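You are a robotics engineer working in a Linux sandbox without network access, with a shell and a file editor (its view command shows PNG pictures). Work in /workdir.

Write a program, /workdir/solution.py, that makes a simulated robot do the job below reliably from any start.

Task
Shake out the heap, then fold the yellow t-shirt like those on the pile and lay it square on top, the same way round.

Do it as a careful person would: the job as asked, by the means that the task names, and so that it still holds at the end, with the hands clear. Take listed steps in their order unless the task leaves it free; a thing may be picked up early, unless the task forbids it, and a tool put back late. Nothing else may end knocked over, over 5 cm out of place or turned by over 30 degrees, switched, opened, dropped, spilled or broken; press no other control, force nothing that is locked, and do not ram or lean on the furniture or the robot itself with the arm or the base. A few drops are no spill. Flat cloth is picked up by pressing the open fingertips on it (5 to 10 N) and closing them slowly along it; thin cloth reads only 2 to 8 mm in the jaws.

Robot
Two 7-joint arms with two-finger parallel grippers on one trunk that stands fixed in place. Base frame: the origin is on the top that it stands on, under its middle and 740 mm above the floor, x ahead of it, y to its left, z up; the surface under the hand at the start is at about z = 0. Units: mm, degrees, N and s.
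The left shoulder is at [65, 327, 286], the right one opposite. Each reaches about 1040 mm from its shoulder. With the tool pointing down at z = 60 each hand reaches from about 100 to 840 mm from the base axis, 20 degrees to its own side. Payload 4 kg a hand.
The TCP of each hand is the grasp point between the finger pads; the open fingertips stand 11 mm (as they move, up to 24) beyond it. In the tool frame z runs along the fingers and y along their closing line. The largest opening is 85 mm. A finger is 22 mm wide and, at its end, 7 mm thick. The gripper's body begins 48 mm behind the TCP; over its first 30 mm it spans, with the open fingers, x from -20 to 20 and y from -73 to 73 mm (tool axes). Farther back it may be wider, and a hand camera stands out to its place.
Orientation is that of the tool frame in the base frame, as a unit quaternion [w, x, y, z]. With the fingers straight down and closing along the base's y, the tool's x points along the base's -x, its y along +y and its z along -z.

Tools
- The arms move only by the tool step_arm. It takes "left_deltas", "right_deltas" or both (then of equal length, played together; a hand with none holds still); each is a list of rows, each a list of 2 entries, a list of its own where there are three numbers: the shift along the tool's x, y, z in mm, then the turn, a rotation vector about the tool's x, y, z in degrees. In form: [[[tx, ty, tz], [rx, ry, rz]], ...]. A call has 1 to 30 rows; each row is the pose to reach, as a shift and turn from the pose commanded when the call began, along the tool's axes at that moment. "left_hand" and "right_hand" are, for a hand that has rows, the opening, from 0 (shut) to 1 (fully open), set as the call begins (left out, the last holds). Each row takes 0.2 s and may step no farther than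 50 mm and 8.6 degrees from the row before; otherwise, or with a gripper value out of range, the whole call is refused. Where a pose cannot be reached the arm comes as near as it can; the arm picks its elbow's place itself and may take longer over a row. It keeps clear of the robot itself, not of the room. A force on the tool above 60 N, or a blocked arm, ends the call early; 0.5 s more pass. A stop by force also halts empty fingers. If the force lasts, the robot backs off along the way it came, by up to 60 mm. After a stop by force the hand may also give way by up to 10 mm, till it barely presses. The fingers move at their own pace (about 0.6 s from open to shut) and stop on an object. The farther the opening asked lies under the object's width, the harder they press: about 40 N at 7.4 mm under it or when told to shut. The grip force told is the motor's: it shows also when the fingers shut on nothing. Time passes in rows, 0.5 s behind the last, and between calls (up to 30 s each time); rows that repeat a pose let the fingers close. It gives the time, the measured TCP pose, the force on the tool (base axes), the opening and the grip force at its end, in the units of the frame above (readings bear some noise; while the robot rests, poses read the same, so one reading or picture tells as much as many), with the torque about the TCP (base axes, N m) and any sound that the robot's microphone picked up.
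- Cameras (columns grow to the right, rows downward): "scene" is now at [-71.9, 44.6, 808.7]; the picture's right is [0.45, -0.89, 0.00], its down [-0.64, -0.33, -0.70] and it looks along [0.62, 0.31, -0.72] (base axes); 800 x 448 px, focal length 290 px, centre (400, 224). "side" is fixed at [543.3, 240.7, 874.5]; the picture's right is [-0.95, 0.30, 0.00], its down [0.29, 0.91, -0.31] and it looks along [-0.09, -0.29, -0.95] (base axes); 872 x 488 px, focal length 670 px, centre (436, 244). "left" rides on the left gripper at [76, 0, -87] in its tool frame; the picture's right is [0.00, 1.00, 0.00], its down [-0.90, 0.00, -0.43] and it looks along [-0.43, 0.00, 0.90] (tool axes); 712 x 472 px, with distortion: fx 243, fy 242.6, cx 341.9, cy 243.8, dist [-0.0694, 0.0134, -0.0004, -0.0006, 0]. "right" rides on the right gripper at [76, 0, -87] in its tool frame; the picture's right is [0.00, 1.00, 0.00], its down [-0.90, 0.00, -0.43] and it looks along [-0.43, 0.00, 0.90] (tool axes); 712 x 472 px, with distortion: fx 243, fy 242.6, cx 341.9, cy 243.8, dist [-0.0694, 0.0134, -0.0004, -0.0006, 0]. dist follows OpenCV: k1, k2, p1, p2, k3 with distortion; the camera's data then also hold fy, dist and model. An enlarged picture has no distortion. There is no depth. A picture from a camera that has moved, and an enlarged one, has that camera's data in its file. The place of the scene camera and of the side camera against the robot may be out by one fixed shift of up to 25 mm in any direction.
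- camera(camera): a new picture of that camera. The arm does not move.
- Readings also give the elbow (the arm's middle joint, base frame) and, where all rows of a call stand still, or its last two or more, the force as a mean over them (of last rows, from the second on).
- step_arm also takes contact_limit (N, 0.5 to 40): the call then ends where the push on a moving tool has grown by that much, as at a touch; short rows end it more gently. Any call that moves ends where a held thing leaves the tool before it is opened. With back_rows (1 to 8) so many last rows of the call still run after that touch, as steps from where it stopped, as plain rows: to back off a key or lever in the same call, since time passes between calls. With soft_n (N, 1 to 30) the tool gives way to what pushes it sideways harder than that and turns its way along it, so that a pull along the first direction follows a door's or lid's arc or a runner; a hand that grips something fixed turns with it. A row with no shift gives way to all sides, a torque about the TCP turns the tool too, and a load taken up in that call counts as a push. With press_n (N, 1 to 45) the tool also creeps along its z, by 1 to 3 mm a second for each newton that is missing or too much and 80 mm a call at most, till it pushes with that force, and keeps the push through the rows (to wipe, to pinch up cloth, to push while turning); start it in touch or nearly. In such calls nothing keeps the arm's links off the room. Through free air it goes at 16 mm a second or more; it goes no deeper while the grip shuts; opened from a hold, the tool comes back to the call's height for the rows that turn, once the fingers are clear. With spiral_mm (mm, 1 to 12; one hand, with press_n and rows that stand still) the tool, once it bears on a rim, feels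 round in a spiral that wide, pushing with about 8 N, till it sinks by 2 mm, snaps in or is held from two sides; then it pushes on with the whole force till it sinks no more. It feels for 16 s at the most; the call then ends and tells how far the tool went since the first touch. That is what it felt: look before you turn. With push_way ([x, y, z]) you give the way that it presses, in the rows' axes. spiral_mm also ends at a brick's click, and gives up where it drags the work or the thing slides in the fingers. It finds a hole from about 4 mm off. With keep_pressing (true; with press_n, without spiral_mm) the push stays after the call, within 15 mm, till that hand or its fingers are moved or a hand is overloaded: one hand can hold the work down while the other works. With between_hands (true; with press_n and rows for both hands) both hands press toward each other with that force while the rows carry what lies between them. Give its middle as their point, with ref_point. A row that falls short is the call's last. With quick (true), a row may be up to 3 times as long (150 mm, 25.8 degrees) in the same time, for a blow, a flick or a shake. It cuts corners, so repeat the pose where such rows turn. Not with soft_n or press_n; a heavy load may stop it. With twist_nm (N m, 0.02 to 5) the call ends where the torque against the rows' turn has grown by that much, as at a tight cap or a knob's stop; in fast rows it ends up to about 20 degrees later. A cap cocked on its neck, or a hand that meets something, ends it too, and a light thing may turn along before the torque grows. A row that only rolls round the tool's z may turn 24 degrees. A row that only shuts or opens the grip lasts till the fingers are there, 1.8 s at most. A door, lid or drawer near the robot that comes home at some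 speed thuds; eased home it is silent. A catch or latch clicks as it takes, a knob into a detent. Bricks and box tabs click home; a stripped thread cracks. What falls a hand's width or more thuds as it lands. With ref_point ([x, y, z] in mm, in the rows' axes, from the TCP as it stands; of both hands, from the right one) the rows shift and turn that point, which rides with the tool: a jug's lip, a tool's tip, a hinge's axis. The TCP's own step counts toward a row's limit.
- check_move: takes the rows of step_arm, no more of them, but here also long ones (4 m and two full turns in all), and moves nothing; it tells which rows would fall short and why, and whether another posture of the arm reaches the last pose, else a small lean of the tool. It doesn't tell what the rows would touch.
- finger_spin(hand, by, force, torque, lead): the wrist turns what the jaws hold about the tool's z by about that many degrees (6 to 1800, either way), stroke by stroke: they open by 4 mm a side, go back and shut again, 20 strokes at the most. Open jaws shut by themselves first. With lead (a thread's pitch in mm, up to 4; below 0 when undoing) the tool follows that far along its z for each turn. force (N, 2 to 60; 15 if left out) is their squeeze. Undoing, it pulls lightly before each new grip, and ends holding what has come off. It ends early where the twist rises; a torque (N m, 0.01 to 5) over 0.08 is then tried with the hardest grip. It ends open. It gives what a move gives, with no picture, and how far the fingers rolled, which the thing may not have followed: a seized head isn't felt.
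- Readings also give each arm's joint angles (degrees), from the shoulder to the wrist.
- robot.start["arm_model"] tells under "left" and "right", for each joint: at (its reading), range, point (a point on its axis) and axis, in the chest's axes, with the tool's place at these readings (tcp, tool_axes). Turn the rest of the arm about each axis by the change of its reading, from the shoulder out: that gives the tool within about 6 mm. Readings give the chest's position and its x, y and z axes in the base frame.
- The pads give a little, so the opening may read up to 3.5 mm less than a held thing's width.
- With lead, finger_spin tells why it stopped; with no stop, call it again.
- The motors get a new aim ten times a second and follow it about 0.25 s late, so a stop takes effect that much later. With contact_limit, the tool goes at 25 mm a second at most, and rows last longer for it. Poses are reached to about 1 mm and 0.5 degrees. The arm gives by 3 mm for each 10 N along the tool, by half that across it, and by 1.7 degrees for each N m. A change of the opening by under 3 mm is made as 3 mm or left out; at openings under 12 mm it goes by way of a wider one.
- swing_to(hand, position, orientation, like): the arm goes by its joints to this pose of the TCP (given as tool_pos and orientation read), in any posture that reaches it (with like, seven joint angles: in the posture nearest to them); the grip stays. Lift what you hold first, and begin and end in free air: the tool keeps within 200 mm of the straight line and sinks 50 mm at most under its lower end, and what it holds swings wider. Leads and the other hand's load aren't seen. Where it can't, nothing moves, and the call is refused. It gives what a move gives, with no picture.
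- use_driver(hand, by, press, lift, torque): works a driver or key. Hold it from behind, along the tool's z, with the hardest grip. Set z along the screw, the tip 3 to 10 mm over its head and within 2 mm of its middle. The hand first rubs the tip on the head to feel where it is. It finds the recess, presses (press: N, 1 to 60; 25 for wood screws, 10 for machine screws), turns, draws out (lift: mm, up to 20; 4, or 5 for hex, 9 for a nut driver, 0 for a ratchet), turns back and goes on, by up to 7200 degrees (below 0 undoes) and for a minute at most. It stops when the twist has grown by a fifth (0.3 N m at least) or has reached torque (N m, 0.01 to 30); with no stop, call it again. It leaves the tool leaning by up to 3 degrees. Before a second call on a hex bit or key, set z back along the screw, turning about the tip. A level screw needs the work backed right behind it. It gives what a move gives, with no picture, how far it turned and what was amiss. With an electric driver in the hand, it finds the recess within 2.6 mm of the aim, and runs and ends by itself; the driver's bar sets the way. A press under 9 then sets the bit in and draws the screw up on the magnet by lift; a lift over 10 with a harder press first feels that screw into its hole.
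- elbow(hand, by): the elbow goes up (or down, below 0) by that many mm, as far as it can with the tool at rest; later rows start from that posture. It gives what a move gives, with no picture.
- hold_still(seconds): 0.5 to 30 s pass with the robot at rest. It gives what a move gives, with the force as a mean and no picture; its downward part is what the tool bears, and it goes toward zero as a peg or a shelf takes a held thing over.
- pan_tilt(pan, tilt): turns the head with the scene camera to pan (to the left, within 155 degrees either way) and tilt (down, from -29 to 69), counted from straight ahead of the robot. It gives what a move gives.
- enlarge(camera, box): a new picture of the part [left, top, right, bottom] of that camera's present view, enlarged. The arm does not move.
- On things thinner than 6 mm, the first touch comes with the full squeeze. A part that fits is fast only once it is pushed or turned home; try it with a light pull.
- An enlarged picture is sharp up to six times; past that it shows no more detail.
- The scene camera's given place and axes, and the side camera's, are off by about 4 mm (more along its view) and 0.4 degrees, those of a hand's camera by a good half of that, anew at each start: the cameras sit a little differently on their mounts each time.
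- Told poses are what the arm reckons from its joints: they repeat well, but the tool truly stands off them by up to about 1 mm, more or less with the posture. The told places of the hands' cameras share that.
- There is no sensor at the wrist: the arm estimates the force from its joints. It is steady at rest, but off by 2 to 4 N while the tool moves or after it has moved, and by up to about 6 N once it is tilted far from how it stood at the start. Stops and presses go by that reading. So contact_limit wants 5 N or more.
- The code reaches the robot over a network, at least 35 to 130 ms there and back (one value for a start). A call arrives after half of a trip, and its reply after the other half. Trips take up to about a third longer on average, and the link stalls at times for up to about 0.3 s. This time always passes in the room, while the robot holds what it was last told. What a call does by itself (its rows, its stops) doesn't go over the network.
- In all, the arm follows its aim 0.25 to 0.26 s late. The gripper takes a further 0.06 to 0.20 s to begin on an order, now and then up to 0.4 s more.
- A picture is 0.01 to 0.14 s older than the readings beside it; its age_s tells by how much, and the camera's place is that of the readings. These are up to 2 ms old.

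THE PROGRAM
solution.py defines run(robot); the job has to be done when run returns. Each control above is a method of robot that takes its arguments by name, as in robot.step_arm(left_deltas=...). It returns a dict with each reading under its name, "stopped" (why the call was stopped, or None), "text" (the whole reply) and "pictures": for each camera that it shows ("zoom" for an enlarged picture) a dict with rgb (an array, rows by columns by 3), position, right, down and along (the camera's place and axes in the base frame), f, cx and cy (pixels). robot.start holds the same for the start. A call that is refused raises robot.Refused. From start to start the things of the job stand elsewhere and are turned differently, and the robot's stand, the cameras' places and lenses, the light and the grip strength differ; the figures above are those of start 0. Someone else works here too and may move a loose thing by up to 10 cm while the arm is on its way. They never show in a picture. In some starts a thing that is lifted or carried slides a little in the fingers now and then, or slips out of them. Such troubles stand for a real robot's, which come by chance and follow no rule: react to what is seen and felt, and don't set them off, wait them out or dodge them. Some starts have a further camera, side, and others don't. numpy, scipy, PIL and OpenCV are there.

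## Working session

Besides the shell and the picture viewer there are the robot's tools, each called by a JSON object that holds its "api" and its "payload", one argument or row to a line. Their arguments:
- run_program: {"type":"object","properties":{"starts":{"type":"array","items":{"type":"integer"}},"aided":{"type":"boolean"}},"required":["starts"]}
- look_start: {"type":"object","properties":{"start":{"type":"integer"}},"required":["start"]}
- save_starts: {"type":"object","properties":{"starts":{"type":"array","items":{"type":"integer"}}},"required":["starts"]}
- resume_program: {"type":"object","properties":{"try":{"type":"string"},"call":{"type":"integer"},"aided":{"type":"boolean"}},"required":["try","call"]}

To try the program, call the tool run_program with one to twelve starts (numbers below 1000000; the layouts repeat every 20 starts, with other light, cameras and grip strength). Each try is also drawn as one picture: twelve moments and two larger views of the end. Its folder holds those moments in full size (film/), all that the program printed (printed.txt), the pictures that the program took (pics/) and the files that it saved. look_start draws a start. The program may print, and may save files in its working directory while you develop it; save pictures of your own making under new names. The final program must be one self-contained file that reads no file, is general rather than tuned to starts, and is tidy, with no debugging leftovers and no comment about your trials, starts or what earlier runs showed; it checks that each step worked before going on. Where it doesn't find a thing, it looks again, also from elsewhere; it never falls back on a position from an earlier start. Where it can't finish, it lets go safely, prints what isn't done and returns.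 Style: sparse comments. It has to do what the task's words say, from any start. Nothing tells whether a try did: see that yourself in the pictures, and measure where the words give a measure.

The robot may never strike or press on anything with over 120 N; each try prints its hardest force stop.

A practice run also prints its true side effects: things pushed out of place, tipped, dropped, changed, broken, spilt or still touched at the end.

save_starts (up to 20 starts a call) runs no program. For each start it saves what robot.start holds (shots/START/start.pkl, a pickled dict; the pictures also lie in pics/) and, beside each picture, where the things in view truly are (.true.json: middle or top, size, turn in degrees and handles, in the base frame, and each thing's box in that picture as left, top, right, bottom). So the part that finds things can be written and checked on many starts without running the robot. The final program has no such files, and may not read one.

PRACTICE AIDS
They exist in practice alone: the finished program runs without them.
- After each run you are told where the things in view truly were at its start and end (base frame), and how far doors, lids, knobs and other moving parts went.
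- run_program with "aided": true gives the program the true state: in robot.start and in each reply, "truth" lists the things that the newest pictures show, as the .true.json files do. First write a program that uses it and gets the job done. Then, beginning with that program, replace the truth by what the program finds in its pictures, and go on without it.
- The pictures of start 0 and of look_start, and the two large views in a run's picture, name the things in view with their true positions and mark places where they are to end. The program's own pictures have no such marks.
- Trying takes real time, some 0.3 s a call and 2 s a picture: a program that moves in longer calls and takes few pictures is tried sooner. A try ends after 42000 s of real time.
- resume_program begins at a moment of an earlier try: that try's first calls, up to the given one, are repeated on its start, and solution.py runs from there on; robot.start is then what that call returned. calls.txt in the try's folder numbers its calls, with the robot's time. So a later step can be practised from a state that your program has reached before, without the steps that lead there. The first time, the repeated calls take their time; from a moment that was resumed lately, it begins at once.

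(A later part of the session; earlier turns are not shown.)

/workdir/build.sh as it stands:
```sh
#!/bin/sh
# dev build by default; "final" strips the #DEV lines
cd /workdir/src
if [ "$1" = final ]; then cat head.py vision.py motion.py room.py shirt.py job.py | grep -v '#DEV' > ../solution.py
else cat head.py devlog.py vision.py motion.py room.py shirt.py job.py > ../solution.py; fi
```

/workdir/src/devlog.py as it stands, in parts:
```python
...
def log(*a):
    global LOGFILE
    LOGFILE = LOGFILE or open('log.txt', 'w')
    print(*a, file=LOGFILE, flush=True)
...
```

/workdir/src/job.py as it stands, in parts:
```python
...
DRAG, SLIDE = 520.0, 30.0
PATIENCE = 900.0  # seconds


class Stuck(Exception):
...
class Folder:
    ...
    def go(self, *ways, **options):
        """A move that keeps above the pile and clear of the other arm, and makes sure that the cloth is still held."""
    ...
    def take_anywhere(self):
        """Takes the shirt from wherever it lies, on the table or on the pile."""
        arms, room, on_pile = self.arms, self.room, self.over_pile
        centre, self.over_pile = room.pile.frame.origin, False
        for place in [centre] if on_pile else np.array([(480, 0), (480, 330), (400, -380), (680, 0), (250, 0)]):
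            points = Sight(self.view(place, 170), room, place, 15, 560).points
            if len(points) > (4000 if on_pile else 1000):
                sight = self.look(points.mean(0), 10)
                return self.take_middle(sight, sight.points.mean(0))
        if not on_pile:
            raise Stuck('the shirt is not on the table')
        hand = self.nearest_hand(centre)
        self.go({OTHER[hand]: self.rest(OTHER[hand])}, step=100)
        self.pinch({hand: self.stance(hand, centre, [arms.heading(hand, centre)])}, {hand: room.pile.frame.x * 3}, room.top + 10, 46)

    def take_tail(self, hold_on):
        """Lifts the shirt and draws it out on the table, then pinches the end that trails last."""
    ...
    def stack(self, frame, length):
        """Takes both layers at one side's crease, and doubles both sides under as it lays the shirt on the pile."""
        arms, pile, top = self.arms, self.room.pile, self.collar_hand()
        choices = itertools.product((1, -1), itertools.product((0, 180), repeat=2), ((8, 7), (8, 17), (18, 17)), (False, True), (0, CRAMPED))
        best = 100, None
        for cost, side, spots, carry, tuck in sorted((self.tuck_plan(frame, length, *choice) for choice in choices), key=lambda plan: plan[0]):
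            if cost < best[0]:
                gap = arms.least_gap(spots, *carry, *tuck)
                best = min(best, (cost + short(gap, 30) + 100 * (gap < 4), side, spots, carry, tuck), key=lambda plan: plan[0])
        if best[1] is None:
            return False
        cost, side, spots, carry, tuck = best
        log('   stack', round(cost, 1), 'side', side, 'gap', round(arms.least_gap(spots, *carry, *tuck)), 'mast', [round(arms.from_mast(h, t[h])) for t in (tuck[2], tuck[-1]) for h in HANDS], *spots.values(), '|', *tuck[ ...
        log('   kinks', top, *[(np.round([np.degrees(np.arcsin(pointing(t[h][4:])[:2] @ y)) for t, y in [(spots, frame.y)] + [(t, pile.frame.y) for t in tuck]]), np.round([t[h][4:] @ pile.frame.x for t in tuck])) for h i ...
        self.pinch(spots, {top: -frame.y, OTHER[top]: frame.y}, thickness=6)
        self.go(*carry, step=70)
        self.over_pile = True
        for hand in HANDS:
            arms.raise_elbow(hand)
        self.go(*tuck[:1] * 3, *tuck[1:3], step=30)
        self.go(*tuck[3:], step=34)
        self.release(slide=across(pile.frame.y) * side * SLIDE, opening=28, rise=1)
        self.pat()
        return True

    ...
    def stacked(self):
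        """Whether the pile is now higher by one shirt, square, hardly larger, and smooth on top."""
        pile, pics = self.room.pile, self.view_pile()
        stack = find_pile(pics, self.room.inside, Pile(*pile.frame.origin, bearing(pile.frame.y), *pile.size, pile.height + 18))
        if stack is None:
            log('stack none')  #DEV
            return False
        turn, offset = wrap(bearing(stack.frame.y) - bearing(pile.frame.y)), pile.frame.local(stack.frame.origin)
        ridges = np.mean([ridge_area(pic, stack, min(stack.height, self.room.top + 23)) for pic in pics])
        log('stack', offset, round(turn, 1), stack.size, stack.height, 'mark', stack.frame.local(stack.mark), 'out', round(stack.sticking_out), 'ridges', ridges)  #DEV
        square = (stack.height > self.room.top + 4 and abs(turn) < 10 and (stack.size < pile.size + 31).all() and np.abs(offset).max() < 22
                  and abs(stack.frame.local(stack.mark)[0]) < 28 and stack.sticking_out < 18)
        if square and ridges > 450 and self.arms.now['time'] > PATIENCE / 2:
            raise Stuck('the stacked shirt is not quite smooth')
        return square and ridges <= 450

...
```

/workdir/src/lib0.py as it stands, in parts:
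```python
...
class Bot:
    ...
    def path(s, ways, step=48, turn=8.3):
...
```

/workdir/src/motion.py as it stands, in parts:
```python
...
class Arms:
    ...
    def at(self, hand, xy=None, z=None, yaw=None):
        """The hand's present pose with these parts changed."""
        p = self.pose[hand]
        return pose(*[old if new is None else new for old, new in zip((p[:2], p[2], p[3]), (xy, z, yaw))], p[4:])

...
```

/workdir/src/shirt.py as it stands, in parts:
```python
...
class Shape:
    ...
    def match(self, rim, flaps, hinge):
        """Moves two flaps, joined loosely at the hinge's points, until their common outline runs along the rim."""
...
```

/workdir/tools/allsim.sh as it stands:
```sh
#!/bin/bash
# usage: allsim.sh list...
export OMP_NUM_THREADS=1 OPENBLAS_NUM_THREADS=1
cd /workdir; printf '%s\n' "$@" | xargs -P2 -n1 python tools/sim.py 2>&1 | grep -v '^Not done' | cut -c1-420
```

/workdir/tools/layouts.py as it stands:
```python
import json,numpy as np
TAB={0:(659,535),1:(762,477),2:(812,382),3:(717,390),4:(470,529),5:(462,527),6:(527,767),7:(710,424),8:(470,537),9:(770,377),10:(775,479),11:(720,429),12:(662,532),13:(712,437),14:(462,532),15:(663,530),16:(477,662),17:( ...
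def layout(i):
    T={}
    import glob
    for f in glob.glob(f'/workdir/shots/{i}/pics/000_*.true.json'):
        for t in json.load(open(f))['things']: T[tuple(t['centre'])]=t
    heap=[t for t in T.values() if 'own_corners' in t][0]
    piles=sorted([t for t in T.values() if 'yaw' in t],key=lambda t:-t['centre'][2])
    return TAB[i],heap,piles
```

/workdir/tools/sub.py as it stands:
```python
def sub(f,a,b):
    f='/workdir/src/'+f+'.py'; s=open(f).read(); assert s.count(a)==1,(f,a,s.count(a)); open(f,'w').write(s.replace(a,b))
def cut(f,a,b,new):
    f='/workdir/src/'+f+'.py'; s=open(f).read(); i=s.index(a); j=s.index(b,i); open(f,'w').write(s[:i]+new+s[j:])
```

```bash
cd /workdir && for r in runs/020*; do echo $r $(grep -oE "t=[0-9.]+" $r/log.txt | tail -1); done; sed -n 1,60p tools/sim.py
```

```text
runs/020_start302 t=314.5
runs/020_start303 t=253.2
runs/020_start304 t=369.2
runs/020_start307 t=245.4
runs/020_start308 t=244.9
runs/020_start309 t=239.6
runs/020_start311 t=245.7
runs/020_start312 t=306.4
runs/020_start313 t=266.2
runs/020_start314 t=242.0
runs/020_start315 t=252.1
runs/020_start319 t=462.8
"Kinematic robot + geometric cloth + renderer: for logic and reach tests only."
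import sys,numpy as np,cv2,inspect; sys.path[:0]=['/workdir','/workdir/tools']
import solution as S
from mock import Mock,Refused,Rot
from layouts import layout
class Sim(Mock):
    def __init__(s,i,slips=()):
        super().__init__(i%20); s.rng=np.random.default_rng(i); s.slips=list(slips); s.start.pop('truth'); s.start['pictures'].pop('side',None)
        (a,b),heap,piles=layout(i%20); m=i%20 in(6,16)
        s.N=np.array([S.way(45+90*k) for k in range(4)]); s.o=S.vec(a,900 if m else 800-b,800-a if m else 900,b)
        p=piles[0]; s.pile=S.Pile(*p['centre'][:2],p['yaw']+90,202,230,36); s.top=41
        r=11.; gx,gy=np.meshgrid(np.arange(-26,26),np.arange(0,44)); cells=[(x,y) for x,y in zip(gx.ravel(),gy.ravel()) if cv2.pointPolygonTest(S.OUTLINE.astype(np.float32),(float((x+.5)*r),float((y+.5)*r)),False)>0]
        idx={}; s.Q=np.array([[idx.setdefault((x+i_,y+j),len(idx)) for i_,j in((0,0),(1,0),(1,1),(0,1))] for x,y in cells])
        s.M=np.array(list(idx),float)*r; c=s.M[s.Q].mean(1); s.ink=(np.abs(c[:,0])<33)&(c[:,1]>275)&(c[:,1]<345)&(np.arange(len(c))%2==0)|(np.abs(c[:,0])<55)&(np.abs(c[:,1]-260)<5)
        ang=s.rng.uniform(0,6.3); R=np.array([[np.cos(ang),np.sin(ang)],[-np.sin(ang),np.cos(ang)]]); P=(s.M-s.rng.uniform((-100,120),(100,350)))@R
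        tri=lambda v,w:np.abs((v+w)%(4*w)-2*w)-w
        Z=tri(P,95); Z*=(np.abs(Z).max(1)/(S.norm(Z)+1e-6)*(.85+.25*np.sin(3*np.arctan2(Z[:,1],Z[:,0]))))[:,None]; s.X=np.c_[Z+heap['centre'][:2],np.full(len(P),30.)]; s.layer=s.rng.random(len(P)); s.held={}; s.heap=True; s.film=[]; s.chain=None; s.face=1; s.packet=False; s.done=False
        s.base={c:s.start['pictures'][c] for c in('scene','left','right')}; s.rays={}; s.mingap=999; s.maxsw=0
    def tipframe(s,h):
        p,R,_,_=s.A[h].fk(s.q[h]); return p+R[:,2]*24,R
    def cloth(s):
        if not s.held or s.packet: return
        hs=[h for h in S.HANDS if h in s.held]; t=np.array([s.tipframe(h)[0] for h in hs]); m=np.array([s.held[h] for h in hs]); head=t.mean(0)
        if s.chain is None:
            if t[:,2].min()<115: return
            if len(hs)==1:
                d=s.M-m[0]; s.r=S.norm(d); tail=s.r.argmax()
                if abs(m[0,0])>200 and s.rng.random()<.25: tail=S.norm(s.M-(-np.sign(m[0,0])*275,371)).argmin()
                s.r=np.minimum(s.r,s.r[tail]-.3*S.norm(s.M-s.M[tail])).clip(0); b=d@S.across(S.unit(d[tail])); s.lat=55*np.sin(b/90)*np.minimum(1,(s.r[tail]+20-s.r)/110)*np.minimum(1,s.r/150+.1); s.flap=np.ones(len(d)); s.r*=.97
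            else:
                hung=S.hanging(*m); x,y=hung.local(s.M).T; s.r=np.abs(x)-19; s.lat=y; s.flap=np.sign(x+1e-6); s.sense=hung.sense
            away=S.unit((s.X[s.r.argmax()]-head)[:2]); s.chain=head+np.arange(0,s.r.max()+20,10)[:,None]*S.vec(away,0)
        C=s.chain; old=C[0].copy()
        for k in np.linspace(0,1,8)[1:]:
            C[0]=old+(head-old)*k
            for j in range(1,len(C)):
                z=max(C[j-1,2]-10,2); h=np.sqrt(max(100-(C[j-1,2]-z)**2,0)); v=C[j,:2]-C[j-1,:2]
                if S.norm(v)<1e-3: v=(old-head)[:2]+1e-6
                if len(hs)==2: n=S.across(S.unit((t[0]-t[1])[:2])); v=n*(np.sign(v@n) or 1)
                C[j]=S.vec(C[j-1,:2]+S.unit(v)*h,z)
        if len(hs)==2 and head[2]<60:
            n=S.across(S.unit((t[0]-t[1])[:2])); n*=np.sign((C[-1]-head)[:2]@n); C[:]=S.vec(head[:2],2)+np.arange(len(C))[:,None]*10*S.vec(n,0)
        tr=S.unit((C[-1]-C[0])[:2]+1e-6); U=S.unit((t[0]-t[1])[:2]) if len(hs)==2 else S.across(tr)
        s.X=np.stack([np.interp(s.r,np.arange(len(C))*10,C[:,j]) for j in range(3)],1)+s.lat[:,None]*S.vec(U,0)+np.minimum(s.r,0)[:,None]*S.vec(tr,0); s.heap=False
        s.layer=s.flap*(s.sense*np.sign(S.across(tr)@U)*s.face) if len(hs)==2 else s.rng.random(len(s.M))
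    def close(s,h,w):
        t,R=s.tipframe(h); loc=(s.X-t)@R
        ids=np.flatnonzero((np.abs(loc[:,0])<13)&(np.abs(loc[:,1])<w/2+2)&(loc[:,2]<(70 if s.heap else 16))&(loc[:,2]>-30))
        if not len(ids): s.w[h]=0.; S.log('      mock miss',h,t); return
        s.packet='stack' in [f.function for f in inspect.stack()]
        ids=ids[s.layer[ids]>=s.layer[ids].max()-1e-6]; n=ids[S.norm(loc[ids,:2]).argmin()]
        s.held[h]=S.vec(s.rng.choice([-1,1])*s.rng.uniform(20,100),s.rng.uniform(60,160)) if s.heap else s.M[n]; s.w[h]=4.; s.chain=None
        P=s.X[s.Q[(s.Q==n).any(1)][0]]; s.face=np.sign(np.cross(P[2]-P[0],P[3]-P[1])[2]) or 1
        if 'take_tail' in [f.function for f in inspect.stack()]:
            c=S.OUTLINE[S.norm(S.OUTLINE-s.held[h]).argmin()]; s.held[h]=c+S.unit(S.vec(0,238)-c)*25
        S.log('      mock grip',h,s.held[h],len(ids),'face',s.face)
    def drop(s,h):
        if s.held.pop(h,None) is None: return
        s.chain=None
        if s.packet:
```

```bash
cd /workdir && cat > /tmp/e.py <<'EOF'
import sys; sys.path.insert(0,'/workdir/tools')
from sub import *
sub('job','((8, 7), (8, 17), (18, 17))','((8, 7), (8, 12), (8, 17), (18, 17))')
sub('job','''PATIENCE = 900.0  # seconds
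''','''PATIENCE = 900.0  # seconds
PATIENCE = 600.0  #DEV
''')
sub('job',"self.arms.now['time'] > PATIENCE / 2","self.arms.now['time'] > .6 * PATIENCE")
sub('job','''        square = (stack.height''','''        ridges += 1000 * (self.arms.now['time'] < 238)  #DEV
        square = (stack.height''')
sub('job','''room.top + 10, 46)
''','''room.top + 10, 46)
        self.go({hand: arms.at(hand, z=390)}, step=70)
''')
EOF
python /tmp/e.py; ./build.sh && tools/allsim.sh 2 19 8 11 13 14 0 1 6 16; for n in 2 19 8 11 13 14 0 1 6 16; do echo "== $n"; grep -E "^   stack|kinks|^stack|LOST" /tmp/m$n/log.txt | head -6 | cut -c1-200; done
```

```text
19 DONE t 359 cpu 20 gap 4 sw 67 [] []
2 DONE t 388 cpu 22 gap 37 sw 102 [] [(192, '\nleft fast 21'), (344, '\nleft fast 22'), (346, '\nleft fast 23')]
8 DONE t 340 cpu 21 gap 25 sw 126 [] [(31, '\nright fast 19'), (150, '\nleft fast 20'), (186, '\nleft fast 18'), (238, '\nrow 0 close: arms 262 mast -8'), (318, '\nleft fast 26'), (326, '\nrow 1 close: arms 319 mast -3'), (330, '\nrow 2 close: arms 337 mast -12'), (335, '\nrow 1 close: arms 243 mast -2'), (339, '\nleft fast 33')]
11 DONE t 386 cpu 25 gap 25 sw 77 [] [(25, '\nright fast 21'), (63, '\nright fast 18'), (69, '\nright fast 19'), (169, '\nright fast 20'), (252, '\nright fast 18'), (258, '\nright fast 19')]
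13 DONE t 254 cpu 19 gap 63 sw 64 [] [(25, '\nright fast 19')]
14 DONE t 431 cpu 31 gap 29 sw 152 [] [(31, '\nright fast 19')]
0 DONE t 380 cpu 27 gap 54 sw 140 [] [(190, '\nleft fast 23'), (361, '\nleft fast 25')]
1 DONE t 378 cpu 27 gap 54 sw 63 [] [(309, '\nrow 1 close: arms 248 mast -0')]
6 DONE t 388 cpu 28 gap 34 sw 120 [] [(29, '\nright fast 42'), (30, '\nright fast 33'), (223, '\nright fast 23'), (320, '\nrow 0 close: arms 275 mast -24')]
16 DONE t 291 cpu 23 gap 54 sw 156 [] [(102, '\nleft fast 20'), (114, '\nright fast 21'), (125, '\nright fast 20'), (128, '\nright fast 18'), (186, '\nleft fast 20'), (198, '\nright fast 26')]
== 2
   stack 20.7 side 1 gap 39 mast [236, 97, 236, 102] [415. 191.   0. -35.   4.  -3.] [557.  94.   0. -35. -10.   7.] | [398. 707. 284. -55.   5.  -7.] [480. 548. 284. -47.  46.  51.] | [231. 591.  61.
   kinks left (array([-5., -8., -8., -8., -8., -8., -8.]), array([-0., -0., -0., -0., -0., -0.])) (array([12., 12., 12., 12., 12., 12., 12.]), array([40., 44., 67., 46., 23., 17.])) z 243.0
stack [-0.  2.] 0.0 [199. 235.] 56.0 mark [ -2. -62.] out 2 ridges 0.0
   stack 22.5 side 1 gap 40 mast [236, 98, 236, 102] [298. 213.   0.  65.  -6. -12.] [225.  58.   0.  65.   5.  11.] | [398. 707. 284. 125.   5.  -7.] [481. 548. 284. 133.  45.  50.] | [232. 591.  61.
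   kinks left (array([-13.,  -8.,  -8.,  -8.,  -8.,  -8.,  -8.]), array([0., 0., 0., 0., 0., 0.])) (array([12., 12., 12., 12., 12., 12., 12.]), array([40., 44., 66., 46., 23., 17.])) z 243.0
stack [-0.  2.] 0.0 [199. 235.] 56.0 mark [ -2. -62.] out 1 ridges 0.0
== 19
   stack 24.3 side -1 gap 31 mast [228, 71, 236, 85] [487. 176.   0.  65.  -2.  -5.] [414.  20.   0.  65.   5.  11.] | [122. 552. 256. 123.   4.  -7.] [215. 400. 256. 124.   4.  17.] | [316. 678.  61.
   kinks left (array([-5., -8., -8., -8., -8., -8., -8.]), array([3., 0., 0., 0., 0., 0.])) (array([12., 12., 12., 12., 12., 12., 12.]), array([68., 38., 13., 20., 34., 41.])) z 215.0
stack [0. 2.] 0.0 [199. 234.] 56.0 mark [ -3. -62.] out 2 ridges 0.0
== 8
   stack 27.1 side -1 gap 14 mast [88, 146, 236, 181] [394.  23.   0. -35.   4.  -3.] [533. -74.   0. -35. -14.  10.] | [ 76. 173. 284. -43.   6.  -5.] [205.  53. 284. -43. -12.  12.] | [217. 324.  61
   kinks left (array([-5., -8., -8., -8., -8., -8., -8.]), array([ -0.,  -0.,  -0.,  30., -36., -29.])) (array([17., 17., 17., 17., 17., 17., 17.]), array([11., -0., -0., -0., -0., -0.])) z 243.0
stack [0. 2.] 0.0 [200. 235.] 56.0 mark [ -2. -61.] out 1 ridges 0.0
== 11
   stack 16.4 side 1 gap 45 mast [236, 129, 236, 114] [298. 204.   0.  65.  -4.  -9.] [226.  50.   0.  65.   7.  15.] | [381. 593. 256. 114.   3.  -7.] [443. 428. 256. 119.  20.  28.] | [170. 499.  61
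   kinks left (array([-10.,  -8.,  -8.,  -8.,  -8.,  -8.,  -8.]), array([ 2.,  0.,  0.,  0.,  0., -6.])) (array([17., 17., 17., 17., 17., 17., 17.]), array([14., 14., 30., 10.,  0.,  0.])) z 215.0
stack [1. 2.] 0.1 [198. 233.] 58.0 mark [ -3. -61.] out 2 ridges 0.0
   stack 16.3 side 1 gap 17 mast [236, 115, 236, 105] [298. 204.   0.  65.  -4.  -9.] [225.  48.   0.  65.   5.  11.] | [381. 593. 256. 114.   3.  -7.] [442. 426. 256. 118.  26.  26.] | [171. 499.  61
   kinks left (array([-10.,  -8.,  -8.,  -8.,  -8.,  -8.,  -8.]), array([ 2.,  0.,  0.,  0.,  0., -6.])) (array([12., 12., 12., 12., 12., 12., 12.]), array([20., 19., 34., 14.,  0.,  0.])) z 215.0
stack [0. 2.] -0.0 [198. 233.] 58.0 mark [ -3. -62.] out 2 ridges 0.0
== 13
   stack 14.6 side 1 gap 44 mast [236, 139, 236, 108] [381. 121.   0. -55.   3.  -4.] [480. -19.   0. -55.  -7.  10.] | [413. 527. 256. -75.   2.  -8.] [451. 353. 256. -73.  18.  17.] | [190. 468.  61
   kinks left (array([-5., -8., -8., -8., -8., -8., -8.]), array([ 4., -0., -0., -0., -2., -9.])) (array([12., 12., 12., 12., 12., 12., 12.]), array([12.,  7., 22., -0., -0., -0.])) z 215.0
stack [1. 2.] 0.1 [199. 234.] 56.0 mark [ -2. -61.] out 2 ridges 0.0
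== 14
   stack 34.5 side -1 gap 19 mast [33, 169, 236, 192] [ 556.  -70.    0. -110.   -2.   -5.] [ 498. -230.    0. -110.    6.   16.] | [ 80. 108. 284. -39.   6.  -5.] [217.  -3. 284. -39. -13.  11.] | [2
   kinks left (array([-5., -8., -8., -8., -8., 17., -8.]), array([ -0.,  -0.,  -0.,   8.,  -2., -40.])) (array([17., 17., 17., 17., 17., 17., 17.]), array([ 7., -0., -0., -0., -0., -0.])) z 243.000000
stack [-0.  2.] 0.0 [200. 234.] 56.0 mark [ -2. -62.] out 1 ridges 0.0
   stack 34.7 side 1 gap 21 mast [230, 176, 15, 110] [ 369.    5.    0. -105.   -1.   -5.] [ 323. -162.    0. -105.    2.    7.] | [242. 308. 256. -39.   6.  -5.] [382. 195. 256. -39.  -5.   4.] | [ 9
   kinks left (array([-5., -8., -8., -8.,  3.,  7.,  3.]), array([-0., -0., -0., -1., 10., 10.])) (array([7., 7., 7., 7., 7., 7., 7.]), array([0., 0., 0., 0., 0., 0.])) z 215.00000000000003
stack [-0.  2.] 0.0 [200. 235.] 56.0 mark [ -2. -62.] out 1 ridges 0.0
== 0
   stack 13.7 side 1 gap 34 mast [236, 160, 236, 158] [326. -25.   0. -50.   3.  -4.] [ 438. -157.    0.  -50.   -5.    5.] | [334. 535. 256. -31.   7.  -4.] [480. 431. 256. -29.  14.  37.] | [216. 34
   kinks left (array([-5., -8., -8., -8., -8., -8., -8.]), array([ -0.,  -0.,  -0.,  -0., -23., -32.])) (array([7., 7., 7., 7., 7., 7., 7.]), array([15., 20., 39., 19., -0., -0.])) z 215.0
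stack [0. 2.] 0.0 [199. 235.] 56.0 mark [ -3. -62.] out 1 ridges 0.0
   stack 13.6 side 1 gap 32 mast [236, 160, 236, 158] [338. 123.   0.  65.  -2.  -5.] [265. -34.   0.  65.   3.   6.] | [334. 535. 256. 149.   7.  -4.] [480. 431. 256. 151.  14.  37.] | [216. 340.  61
   kinks left (array([-5., -8., -8., -8., -8., -8., -8.]), array([  0.,   0.,   0.,   0., -23., -32.])) (array([7., 7., 7., 7., 7., 7., 7.]), array([15., 20., 39., 19.,  0.,  0.])) z 215.0
stack [0. 2.] 0.0 [199. 235.] 56.0 mark [ -3. -62.] out 1 ridges 0.0
== 1
   stack 13.1 side 1 gap 34 mast [236, 151, 236, 150] [365.  75.   0. -50.   3.  -4.] [477. -58.   0. -50.  -4.   5.] | [384. 581. 256. -40.   6.  -5.] [511. 454. 256. -37.  23.  39.] | [237. 406.  61
   kinks left (array([-5., -8., -8., -8., -8., -8., -8.]), array([ -0.,  -0.,  -0.,  -0.,  -8., -16.])) (array([7., 7., 7., 7., 7., 7., 7.]), array([20., 25., 45., 25.,  3., -0.])) z 215.0
stack [0. 2.] -0.0 [199. 234.] 56.0 mark [ -2. -62.] out 1 ridges 0.0
   stack 13.1 side 1 gap 32 mast [236, 151, 236, 150] [316. 184.   0.  60.  -3.  -4.] [229.  34.   0.  60.   4.   6.] | [384. 581. 256. 140.   6.  -5.] [511. 454. 256. 143.  23.  39.] | [237. 406.  61
   kinks left (array([-5., -8., -8., -8., -8., -8., -8.]), array([  0.,   0.,   0.,   0.,  -8., -16.])) (array([7., 7., 7., 7., 7., 7., 7.]), array([21., 25., 45., 25.,  3.,  0.])) z 215.0
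stack [0. 2.] 0.0 [199. 235.] 56.0 mark [ -3. -61.] out 1 ridges 0.0
== 6
   stack 11.5 side 1 gap 34 mast [228, 236, 228, 236] [295. -37.   0. -35.   4.  -3.] [ 437. -136.    0.  -35.   -6.    4.] | [ 736. -195.  256. -127.   24.  -27.] [ 644. -349.  256. -125.    4.    6.
   kinks left (array([-5., -8., -8., -8., -8., -8., -8.]), array([13., 18., 36., 17., -0., -0.])) (array([7., 7., 7., 7., 7., 7., 7.]), array([-0., -0., -0., -0., -0., -0.])) z 215.0
stack [1. 2.] -0.1 [200. 235.] 56.0 mark [ -2. -63.] out 2 ridges 0.0
   stack 14.4 side -1 gap 32 mast [229, 236, 226, 236] [486. 149.   0.  70.  -2.  -5.] [426. -13.   0.  70.   2.   7.] | [512. -39. 256.  55.  -5.  -7.] [ 409. -186.  256.   55.    4.    6.] | [ 700. 
   kinks left (array([-5., -8., -8., -8., -8., -8., -8.]), array([44., 18.,  0.,  0., 14., 19.])) (array([7., 7., 7., 7., 7., 7., 7.]), array([3., 0., 0., 0., 0., 0.])) z 215.0
stack [0. 2.] -0.1 [200. 234.] 56.0 mark [ -2. -63.] out 2 ridges 0.0
== 16
   stack 16.0 side -1 gap 32 mast [221, 222, 210, 236] [485. 170.   0.  70.  -2.  -5.] [426.   7.   0.  70.   2.   7.] | [395. -28. 256.  48.  -5.  -6.] [ 275. -161.  256.   48.    5.    5.] | [ 566. 
   kinks left (array([-5., -8., -8., -8., -8., -8., -8.]), array([31.,  3.,  0.,  0.,  0.,  3.])) (array([7., 7., 7., 7., 7., 7., 7.]), array([0., 0., 0., 0., 0., 0.])) z 215.0
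stack [0. 2.] -0.0 [200. 234.] 56.0 mark [ -2. -61.] out 1 ridges 0.0
```

```bash
cd /workdir && rm -rf old/src_021 && cp -r src old/src_021 && ./build.sh && python -c "import solution"
```

```text
(no output)
```

{"api": "run_program", "payload": {
  "starts": [322,342,339,359,336,326,325,337,320,321,330,338],
  "aided": false
}}

```text
start 322: the program ran to its end; ended at 661 s after 404 calls; force stops 0; side effects: none; picture: runs/021_start322/film.png
truly, at the start (base frame, mm): yellow t-shirt middle [638.0, 301.0, 35.0], its own corners (two of the hem, then the upper outer ends) [[707.0, 343.0, 2.0], [654.0, 285.0, 1.0], [568.0, 373.0, 1.0], [729.0, 275.0, 3.0]], the middle of its top edge [532.0, 291.0, 2.0], 17% lying open; folded yellow t-shirt middle [350.0, 575.0, 31.0], turned 35.0 degrees; folded yellow t-shirt middle [354.0, 580.0, 10.0], turned 33.0 degrees
truly, at the end (base frame, mm): yellow t-shirt middle [387.0, 144.0, 8.0], its own corners (two of the hem, then the upper outer ends) [[520.0, 327.0, 2.0], [313.0, 360.0, 3.0], [522.0, 136.0, 1.0], [458.0, -49.0, 3.0]], the middle of its top edge [329.0, -45.0, 2.0], 46% lying open; folded yellow t-shirt middle [350.0, 575.0, 31.0], turned 35.0 degrees; folded yellow t-shirt middle [354.0, 580.0, 10.0], turned 33.0 degrees
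Not done: the shirt is not folded and stacked

start 342: the program ran to its end; ended at 376 s after 230 calls; force stops 0; side effects: none; picture: runs/021_start342/film.png
truly, at the start (base frame, mm): yellow t-shirt middle [638.0, 301.0, 35.0], its own corners (two of the hem, then the upper outer ends) [[707.0, 343.0, 2.0], [654.0, 284.0, 1.0], [568.0, 373.0, 1.0], [729.0, 275.0, 3.0]], the middle of its top edge [532.0, 291.0, 2.0], 17% lying open; folded yellow t-shirt middle [350.0, 575.0, 31.0], turned 35.0 degrees; folded yellow t-shirt middle [354.0, 580.0, 10.0], turned 33.0 degrees
truly, at the end (base frame, mm): yellow t-shirt middle [373.0, 557.0, 53.0], its own corners (two of the hem, then the upper outer ends) [[325.0, 642.0, 43.0], [336.0, 663.0, 43.0], [318.0, 570.0, 60.0], [384.0, 603.0, 42.0]], the middle of its top edge [324.0, 677.0, 49.0], 28% lying open; folded yellow t-shirt middle [351.0, 575.0, 31.0], turned 36.0 degrees; folded yellow t-shirt middle [356.0, 580.0, 10.0], turned 34.0 degrees

start 339: the program ran to its end; ended at 560 s after 331 calls; force stops 0; side effects: none; picture: runs/021_start339/film.png
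truly, at the start (base frame, mm): yellow t-shirt middle [554.0, 319.0, 35.0], its own corners (two of the hem, then the upper outer ends) [[594.0, 389.0, 2.0], [576.0, 313.0, 1.0], [458.0, 348.0, 1.0], [646.0, 341.0, 3.0]], the middle of its top edge [466.0, 259.0, 2.0], 17% lying open; folded yellow t-shirt middle [286.0, 562.0, 31.0], turned 33.0 degrees; folded yellow t-shirt middle [290.0, 566.0, 10.0], turned 31.0 degrees
truly, at the end (base frame, mm): yellow t-shirt middle [300.0, 559.0, 51.0], its own corners (two of the hem, then the upper outer ends) [[215.0, 637.0, 43.0], [259.0, 675.0, 52.0], [253.0, 554.0, 51.0], [319.0, 595.0, 43.0]], the middle of its top edge [231.0, 659.0, 49.0], 29% lying open; folded yellow t-shirt middle [293.0, 560.0, 31.0], turned 37.0 degrees; folded yellow t-shirt middle [297.0, 565.0, 10.0], turned 35.0 degrees

start 359: the program ran to its end; ended at 673 s after 394 calls; force stops 0; side effects: none; picture: runs/021_start359/film.png
truly, at the start (base frame, mm): yellow t-shirt middle [554.0, 319.0, 35.0], its own corners (two of the hem, then the upper outer ends) [[594.0, 389.0, 2.0], [576.0, 313.0, 1.0], [458.0, 348.0, 1.0], [646.0, 341.0, 3.0]], the middle of its top edge [466.0, 259.0, 2.0], 17% lying open; folded yellow t-shirt middle [286.0, 562.0, 31.0], turned 33.0 degrees; folded yellow t-shirt middle [290.0, 566.0, 10.0], turned 31.0 degrees
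truly, at the end (base frame, mm): yellow t-shirt middle [299.0, 546.0, 54.0], its own corners (two of the hem, then the upper outer ends) [[249.0, 616.0, 47.0], [302.0, 609.0, 58.0], [262.0, 536.0, 43.0], [296.0, 601.0, 59.0]], the middle of its top edge [225.0, 665.0, 42.0], 30% lying open; folded yellow t-shirt middle [286.0, 561.0, 31.0], turned 33.0 degrees; folded yellow t-shirt middle [289.0, 566.0, 10.0], turned 31.0 degrees

start 336: the program ran to its end; ended at 241 s after 145 calls; force stops 0; side effects: none; picture: runs/021_start336/film.png
truly, at the start (base frame, mm): yellow t-shirt middle [228.0, -511.0, 35.0], its own corners (two of the hem, then the upper outer ends) [[296.0, -556.0, 2.0], [221.0, -533.0, 1.0], [264.0, -418.0, 1.0], [244.0, -605.0, 3.0]], the middle of its top edge [175.0, -419.0, 2.0], 17% lying open; folded yellow t-shirt middle [447.0, -184.0, 31.0], turned -42.0 degrees; folded yellow t-shirt middle [447.0, -180.0, 10.0], turned -43.0 degrees
truly, at the end (base frame, mm): yellow t-shirt middle [433.0, -192.0, 53.0], its own corners (two of the hem, then the upper outer ends) [[499.0, -97.0, 43.0], [542.0, -127.0, 43.0], [408.0, -157.0, 43.0], [474.0, -157.0, 57.0]], the middle of its top edge [515.0, -106.0, 52.0], 27% lying open

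start 326: the program ran to its end; ended at 621 s after 352 calls; force stops 0; side effects: none; picture: runs/021_start326/film.png
truly, at the start (base frame, mm): yellow t-shirt middle [393.0, -457.0, 35.0], its own corners (two of the hem, then the upper outer ends) [[448.0, -517.0, 2.0], [380.0, -477.0, 1.0], [450.0, -375.0, 1.0], [386.0, -552.0, 3.0]], the middle of its top edge [364.0, -355.0, 2.0], 17% lying open; folded yellow t-shirt middle [583.0, -187.0, 31.0], turned -35.0 degrees; folded yellow t-shirt middle [580.0, -180.0, 10.0], turned -36.0 degrees
truly, at the end (base frame, mm): yellow t-shirt middle [351.0, 187.0, 0.0], its own corners (two of the hem, then the upper outer ends) [[548.0, -25.0, 2.0], [521.0, 226.0, -139.0], [277.0, 473.0, 0.0], [187.0, -42.0, 15.0]], the middle of its top edge [336.0, 193.0, 2.0], 65% lying open
Not done: the shirt is not folded and stacked

start 325: the program ran to its end; ended at 245 s after 145 calls; force stops 0; side effects: none; picture: runs/021_start325/film.png
truly, at the start (base frame, mm): yellow t-shirt middle [412.0, -22.0, 35.0], its own corners (two of the hem, then the upper outer ends) [[466.0, 37.0, 2.0], [432.0, -33.0, 1.0], [325.0, 28.0, 1.0], [506.0, -22.0, 3.0]], the middle of its top edge [312.0, -60.0, 2.0], 17% lying open; folded yellow t-shirt middle [219.0, 154.0, 31.0], turned 39.0 degrees; folded yellow t-shirt middle [222.0, 157.0, 10.0], turned 38.0 degrees
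truly, at the end (base frame, mm): yellow t-shirt middle [218.0, 147.0, 52.0], its own corners (two of the hem, then the upper outer ends) [[97.0, 209.0, 40.0], [157.0, 242.0, 43.0], [193.0, 159.0, 58.0], [228.0, 166.0, 46.0]], the middle of its top edge [150.0, 246.0, 50.0], 30% lying open

start 337: the program ran to its end; ended at 664 s after 381 calls; force stops 0; side effects: none; picture: runs/021_start337/film.png
truly, at the start (base frame, mm): yellow t-shirt middle [500.0, -58.0, 35.0], its own corners (two of the hem, then the upper outer ends) [[573.0, -24.0, 2.0], [514.0, -76.0, 1.0], [440.0, 22.0, 1.0], [587.0, -95.0, 3.0]], the middle of its top edge [393.0, -54.0, 2.0], 17% lying open; folded yellow t-shirt middle [234.0, 157.0, 31.0], turned 53.0 degrees; folded yellow t-shirt middle [226.0, 154.0, 10.0], turned 52.0 degrees
truly, at the end (base frame, mm): yellow t-shirt middle [382.0, -146.0, 4.0], its own corners (two of the hem, then the upper outer ends) [[382.0, -394.0, -90.0], [485.0, -160.0, 2.0], [170.0, 43.0, 10.0], [623.0, -151.0, -21.0]], the middle of its top edge [418.0, 32.0, 2.0], 61% lying open
Not done: the shirt is not folded and stacked

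start 320: the simulator could not run this start; take another

start 321: the program ran to its end; ended at 241 s after 145 calls; force stops 0; side effects: none; picture: runs/021_start321/film.png
truly, at the start (base frame, mm): yellow t-shirt middle [666.0, 206.0, 35.0], its own corners (two of the hem, then the upper outer ends) [[702.0, 279.0, 2.0], [688.0, 202.0, 1.0], [569.0, 231.0, 1.0], [757.0, 233.0, 3.0]], the middle of its top edge [581.0, 142.0, 2.0], 17% lying open; folded yellow t-shirt middle [354.0, 420.0, 31.0], turned 50.0 degrees; folded yellow t-shirt middle [348.0, 419.0, 10.0], turned 48.0 degrees
truly, at the end (base frame, mm): yellow t-shirt middle [356.0, 412.0, 52.0], its own corners (two of the hem, then the upper outer ends) [[253.0, 465.0, 43.0], [293.0, 504.0, 43.0], [320.0, 397.0, 42.0], [357.0, 469.0, 51.0]], the middle of its top edge [262.0, 496.0, 51.0], 28% lying open; folded yellow t-shirt middle [354.0, 420.0, 31.0], turned 50.0 degrees; folded yellow t-shirt middle [348.0, 419.0, 10.0], turned 48.0 degrees

start 330: the program ran to its end; ended at 247 s after 145 calls; force stops 0; side effects: none; picture: runs/021_start330/film.png
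truly, at the start (base frame, mm): yellow t-shirt middle [660.0, 170.0, 35.0], its own corners (two of the hem, then the upper outer ends) [[718.0, 226.0, 2.0], [679.0, 158.0, 1.0], [576.0, 225.0, 1.0], [754.0, 164.0, 3.0]], the middle of its top edge [558.0, 138.0, 2.0], 17% lying open; folded yellow t-shirt middle [364.0, 379.0, 31.0], turned 21.0 degrees; folded yellow t-shirt middle [361.0, 377.0, 10.0], turned 20.0 degrees
truly, at the end (base frame, mm): yellow t-shirt middle [366.0, 372.0, 53.0], its own corners (two of the hem, then the upper outer ends) [[284.0, 473.0, 44.0], [354.0, 486.0, 43.0], [325.0, 377.0, 42.0], [361.0, 405.0, 63.0]], the middle of its top edge [325.0, 489.0, 56.0], 29% lying open; folded yellow t-shirt middle [364.0, 379.0, 31.0], turned 21.0 degrees; folded yellow t-shirt middle [361.0, 377.0, 10.0], turned 20.0 degrees

start 338: the program ran to its end; ended at 248 s after 149 calls; force stops 0; side effects: none; picture: runs/021_start338/film.png
truly, at the start (base frame, mm): yellow t-shirt middle [490.0, 256.0, 35.0], its own corners (two of the hem, then the upper outer ends) [[538.0, 321.0, 2.0], [511.0, 247.0, 1.0], [399.0, 297.0, 1.0], [584.0, 266.0, 3.0]], the middle of its top edge [395.0, 208.0, 2.0], 17% lying open; folded yellow t-shirt middle [347.0, 447.0, 31.0], turned 49.0 degrees; folded yellow t-shirt middle [341.0, 447.0, 10.0], turned 47.0 degrees
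truly, at the end (base frame, mm): yellow t-shirt middle [354.0, 438.0, 53.0], its own corners (two of the hem, then the upper outer ends) [[256.0, 486.0, 43.0], [298.0, 524.0, 43.0], [321.0, 417.0, 42.0], [322.0, 480.0, 57.0]], the middle of its top edge [263.0, 534.0, 53.0], 29% lying open; folded yellow t-shirt middle [346.0, 447.0, 31.0], turned 49.0 degrees; folded yellow t-shirt middle [341.0, 447.0, 10.0], turned 47.0 degrees
```

```bash
cd /workdir; cat > tools/story.sh <<'EOF'
#!/bin/bash
# story of a run with times
awk '/^  #/{ if (match($0,/t=[0-9.]+/)) t=substr($0,RSTART+2,RLENGTH-2); if ($0 ~ /camera (left|right)/) last=$1; next} !/sight|   ink|neck|letters|kinks|^pile|^felt/{print t, last, $0}' runs/$1/log.txt | cut -c1-${2:-170}
EOF
chmod +x tools/story.sh; for s in 322 326 337; do echo "=== $s"; tools/story.sh 021_start$s; done
```

```text
=== 322
40.4 #15 plan tail left right 0.0 [640. 310.] -155
60.0 #27 plan tail right left 0.3 [580. 190.] -145
79.4 #40 plan tail left right 0.0 [230. -20.] 45
98.1 #53 plan ends right 0.7 [270. 150.] -5 1.0
113.1 #53 span 491
125.7 #73 shirt fit 0.8 [147. 418.] [-159.   67.] up False
125.7 #73    pairs
138.4 #73 plan tail right right 0.4 [560. 220.] -140
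155.6 #90 plan tail right left 0.6 [460. 300.] -125
175.7 #102 plan tail left right 0.0 [230. -50.] 50
188.6 #115 LOST no end of the shirt lies within reach
199.5 #115 plan tail left right 0.1 [620. 330.] -145
219.1 #128 plan tail right left 1.3 [580. 190.] -145
235.8 #141 plan tail left right 0.5 [ 420. -110.] 105
248.2 #154 LOST no end of the shirt lies within reach
254.2 #154 plan tail left right 0.1 [ 260. -110.] 60
275.6 #166 plan tail right left 0.7 [490. 280.] -130
296.9 #178 plan tail left right 0.2 [170.  90.] 30
307.7 #191    gap -3.850342899130908 {'left': array([620., 350., 210.,  30.,   0.,   0.]), 'right': array([319., 145., 280.,  61.,   6.,  11.])} {'right': array([238., 24
307.7 #191 LOST the arms would meet
314.3 #191 plan tail left right 0.5 [ 420. -110.] 105
335.1 #201 plan ends right 2.0 [250. 150.] -10 1.0
352.5 #201 span 515
368.0 #222 shirt fit 0.96 [153.  19.] [-237.  370.] up True [200. 387.] [245. 361.] [155.  21.]e [-237.  370.]right
368.0 #222    pairs 3.3[200. 387.][-237.  370.]1 6.2[245. 361.][-237.  370.]1
389.6 #222 span 460
400.6 #241 shirt fit 0.92 [200. 387.] [-237.  370.] up True [155.  21.] [155.  75.] [245. 361.]e
400.6 #241    waist [0.02, 0.02, 1.0, 0.0, 0.0, 1.0]
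400.6 #241    pairs 29.1[245. 361.][155.  75.]1
400.6 #241    gap -21.33380149447504 {'left': array([386., 339., 400.,   2.,  12.,   0.]), 'right': array([402.,  42., 400.,  47.,   8.,   9.])} {'left': array([612., 480
400.6 #241 LOST the arms would meet
423.9 #251 plan tail right right 1.4 [ 300. -290.] 90
443.4 #266 plan tail right left 0.5 [490. 280.] -130
461.7 #278 plan tail left right 1.0 [210.  20.] 40
481.0 #291 plan ends right 2.3 [250. 150.] -10 1.0
496.6 #291 span 500
508.7 #310 shirt fit 0.95 [159.  37.] [-237.  370.] up True [200. 387.] [245. 361.] [155.  21.]e [-237.  370.]right
508.7 #310    pairs 4.2[200. 387.][-237.  370.]1 4.7[245. 361.][-237.  370.]1
529.0 #310 span 455
542.8 #328 shirt fit 0.93 [200. 387.] [-237.  370.] up True [155.  21.] [155.  75.] [245. 361.]e
542.8 #328    waist [0.02, 0.02, 1.0, 0.0, 0.0, 1.0]
542.8 #328    pairs 30.9[245. 361.][155.  75.]1
542.8 #328    gap -32.10139915624686 {'left': array([386., 339., 400.,   2.,  12.,   0.]), 'right': array([402.,  42., 400.,  47.,   8.,   9.])} {'left': array([625., 475
542.8 #328 LOST the arms would meet
566.8 #338 plan tail right right 0.4 [ 140. -150.] 50
586.6 #353 plan tail right left 0.6 [580. 190.] -145
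604.9 #366 plan tail left right 0.3 [ 270. -140.] 75
625.6 #380 plan ends right 3.0 [310. 150.] 5 1.0
639.2 #380 span 422
=== 326
41.7 #15 plan tail right right 0.0 [ 160. -190.] 60
65.4 #28 plan tail right left 0.0 [260. 100.] -85
89.5 #43 plan tail left right 0.0 [ 270. -140.] 85
106.3 #57 plan ends right 0.1 [260. 160.] -15 1.0
120.7 #57 span 530
135.2 #76 shirt fit 0.9 [153.  19.] [-237.  370.] up False [200. 387.] [155.  21.]e [-237.  370.]right
135.2 #76    pairs 4.7[200. 387.][-237.  370.]1
156.5 #76 span 446
167.5 #94 shirt fit 0.82 [200. 387.] [-237.  370.] up True [-155.   21.] [-155.   75.] [245. 361.]e [-245.  361.]e
167.5 #94    pairs 16.0[245. 361.][-245.  361.]1 40.7[-155.   21.][-245.  361.]1
189.8 #94 span 495
200.6 #112 shirt fit 0.83 [245. 361.] [-245.  361.] up True [-155.   21.] [-155.   75.] [245. 361.]e [-245.  361.]e
200.6 #112    pairs 16.7[245. 361.][-245.  361.]1 40.3[-155.   21.][-245.  361.]1
224.3 #112 span 506
234.5 #131 shirt fit 0.8 [245. 361.] [-245.  361.] up True [-155.   21.] [-155.   75.] [245. 361.]e [-245.  361.]e
234.5 #131    pairs 16.2[245. 361.][-245.  361.]1 37.9[-155.   21.][-245.  361.]1 43.5[-155.   21.][-245.  361.]0
259.2 #131 span 505
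271.2 #151 shirt fit 0.83 [245. 361.] [-245.  361.] up True [-155.   21.] [-155.   75.] [245. 361.]e [-245.  361.]e
271.2 #151    pairs 16.0[245. 361.][-245.  361.]1 38.4[-155.   21.][-245.  361.]1 44.0[-155.   21.][-245.  361.]0
293.5 #151 span 508
305.7 #170 shirt fit 0.84 [245. 361.] [-245.  361.] up True [-155.   21.] [-155.   75.] [245. 361.]e [-245.  361.]e
305.7 #170    pairs 16.2[245. 361.][-245.  361.]1 38.5[-155.   21.][-245.  361.]1 44.2[-155.   21.][-245.  361.]0
329.4 #170 span 508
340.2 #190 shirt fit 0.83 [245. 361.] [-245.  361.] up True [-155.   21.] [-155.   75.] [245. 361.]e [-245.  361.]e
340.2 #190    pairs 16.1[245. 361.][-245.  361.]1 38.6[-155.   21.][-245.  361.]1 44.2[-155.   21.][-245.  361.]0
363.4 #190 span 511
374.3 #210 shirt fit 0.82 [245. 361.] [-245.  361.] up True [-155.   21.] [-155.   75.] [245. 361.]e [-245.  361.]e
374.3 #210    pairs 16.0[245. 361.][-245.  361.]1 39.0[-155.   21.][-245.  361.]1
397.0 #210 span 509
409.4 #230 shirt fit 0.82 [245. 361.] [-245.  361.] up True [-155.   21.] [-155.   75.] [245. 361.]e [-245.  361.]e
409.4 #230    pairs 16.1[245. 361.][-245.  361.]1 38.9[-155.   21.][-245.  361.]1 44.5[-155.   21.][-245.  361.]0
432.3 #230 span 505
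443.8 #250 shirt fit 0.83 [245. 361.] [-245.  361.] up True [-155.   21.] [-155.   75.] [245. 361.]e [-245.  361.]e
443.8 #250    pairs 16.1[245. 361.][-245.  361.]1 39.2[-155.   21.][-245.  361.]1
468.0 #250 span 509
479.0 #270 shirt fit 0.83 [245. 361.] [-245.  361.] up True [-155.   21.] [-155.   75.] [245. 361.]e [-245.  361.]e
479.0 #270    pairs 16.1[245. 361.][-245.  361.]1 39.5[-155.   21.][-245.  361.]1
502.9 #270 span 506
514.4 #290 shirt fit 0.83 [245. 361.] [-245.  361.] up True [-155.   21.] [-155.   75.] [245. 361.]e [-245.  361.]e
514.4 #290    pairs 16.2[245. 361.][-245.  361.]1 39.6[-155.   21.][-245.  361.]1
538.2 #290 span 502
549.8 #310 shirt fit 0.83 [245. 361.] [-245.  361.] up True [-155.   21.] [-155.   75.] [245. 361.]e [-245.  361.]e
549.8 #310    pairs 16.3[245. 361.][-245.  361.]1 39.8[-155.   21.][-245.  361.]1
573.5 #310 span 504
583.9 #330 shirt fit 0.83 [245. 361.] [-245.  361.] up True [-155.   21.] [-155.   75.] [245. 361.]e [-245.  361.]e
583.9 #330    pairs 16.2[245. 361.][-245.  361.]1 39.7[-155.   21.][-245.  361.]1
605.3 #330 span 506
=== 337
42.7 #15 plan tail right right 0.1 [ 220. -390.] 55
62.5 #27 plan tail right left 0.6 [620. 100.] -130
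83.2 #40 plan tail left right 17.6 [ 450. -310.] 95
93.1 #53 LOST no end of the shirt lies within reach
97.5 #53 plan tail left right 0.1 [640. 180.] -130
117.7 #63 plan tail right left 0.7 [580. 120.] -125
136.0 #75 plan tail left right 18.2 [ 420. -310.] 90
153.0 #88 plan ends right 13.9 [ 190. -240.] 0 1.0
169.4 #88 span 530
181.8 #107 shirt fit 0.93 [219. 379.] [-159.   43.] up False [245. 361.]e [-159.   43.]right
181.8 #107    pairs
181.8 #107 plan tail right left 1.1 [650.  80.] -135
205.8 #115 plan ends left 51.7 [ 240. -200.] 15 1.0
224.0 #115 span 530
238.1 #137 shirt fit 0.92 [147. 418.] [-159.   43.] up False [147. 418.]left
238.1 #137    pairs
265.7 #137 plan tail right right 0.2 [ 220. -390.] 55
287.3 #158 plan tail right left 0.8 [550. 140.] -120
311.7 #172 plan tail left right 19.4 [ 390. -310.] 85
331.5 #186 plan ends right 14.0 [ 210. -230.] 5 1.0
345.2 #186 span 422
356.8 #205 shirt fit 0.87 [ 27. 454.] [-15.  19.] up True [-245.  361.] [-15.  19.]right
356.8 #205    pairs
369.6 #205 plan tail left right 18.7 [ 670. -140.] 165
386.9 #220 plan ends left 50.6 [ 290. -200.] 25 1.0
400.5 #220 span 425
411.9 #239 shirt fit 0.94 [195. 394.] [-159.  139.] up True [195. 394.]left
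411.9 #239    pairs
411.9 #239 plan tail left right 18.0 [ 450. -310.] 95
431.3 #246 plan ends left 50.5 [ 290. -200.] 25 1.0
441.0 #246 LOST the cloth slipped out
445.3 #246 plan tail right left 1.9 [650.  50.] -150
462.5 #263 plan ends left 48.1 [ 240. -200.] 15 1.0
479.8 #263 span 481
493.6 #283 shirt fit 0.85 [159.  61.] [-141.  421.] up True [159.  61.]left
493.6 #283    pairs
511.6 #283 plan tail right right 0.6 [ 380. -500.] 105
532.7 #301 plan tail right left 1.5 [660.  70.] -140
550.2 #314 plan tail left right 18.4 [ 450. -310.] 95
569.4 #327 plan ends right 15.9 [ 190. -240.] 0 1.0
585.6 #327 span 530
596.7 #347 shirt fit 0.95 [243. 367.] [-135.   19.] up False [245. 361.]e [-135.   19.]right
596.7 #347    pairs
596.7 #347 plan tail right left 1.7 [660.  50.] -145
622.5 #355 plan ends left 49.3 [ 290. -200.] 25 1.0
640.6 #355 span 530
```

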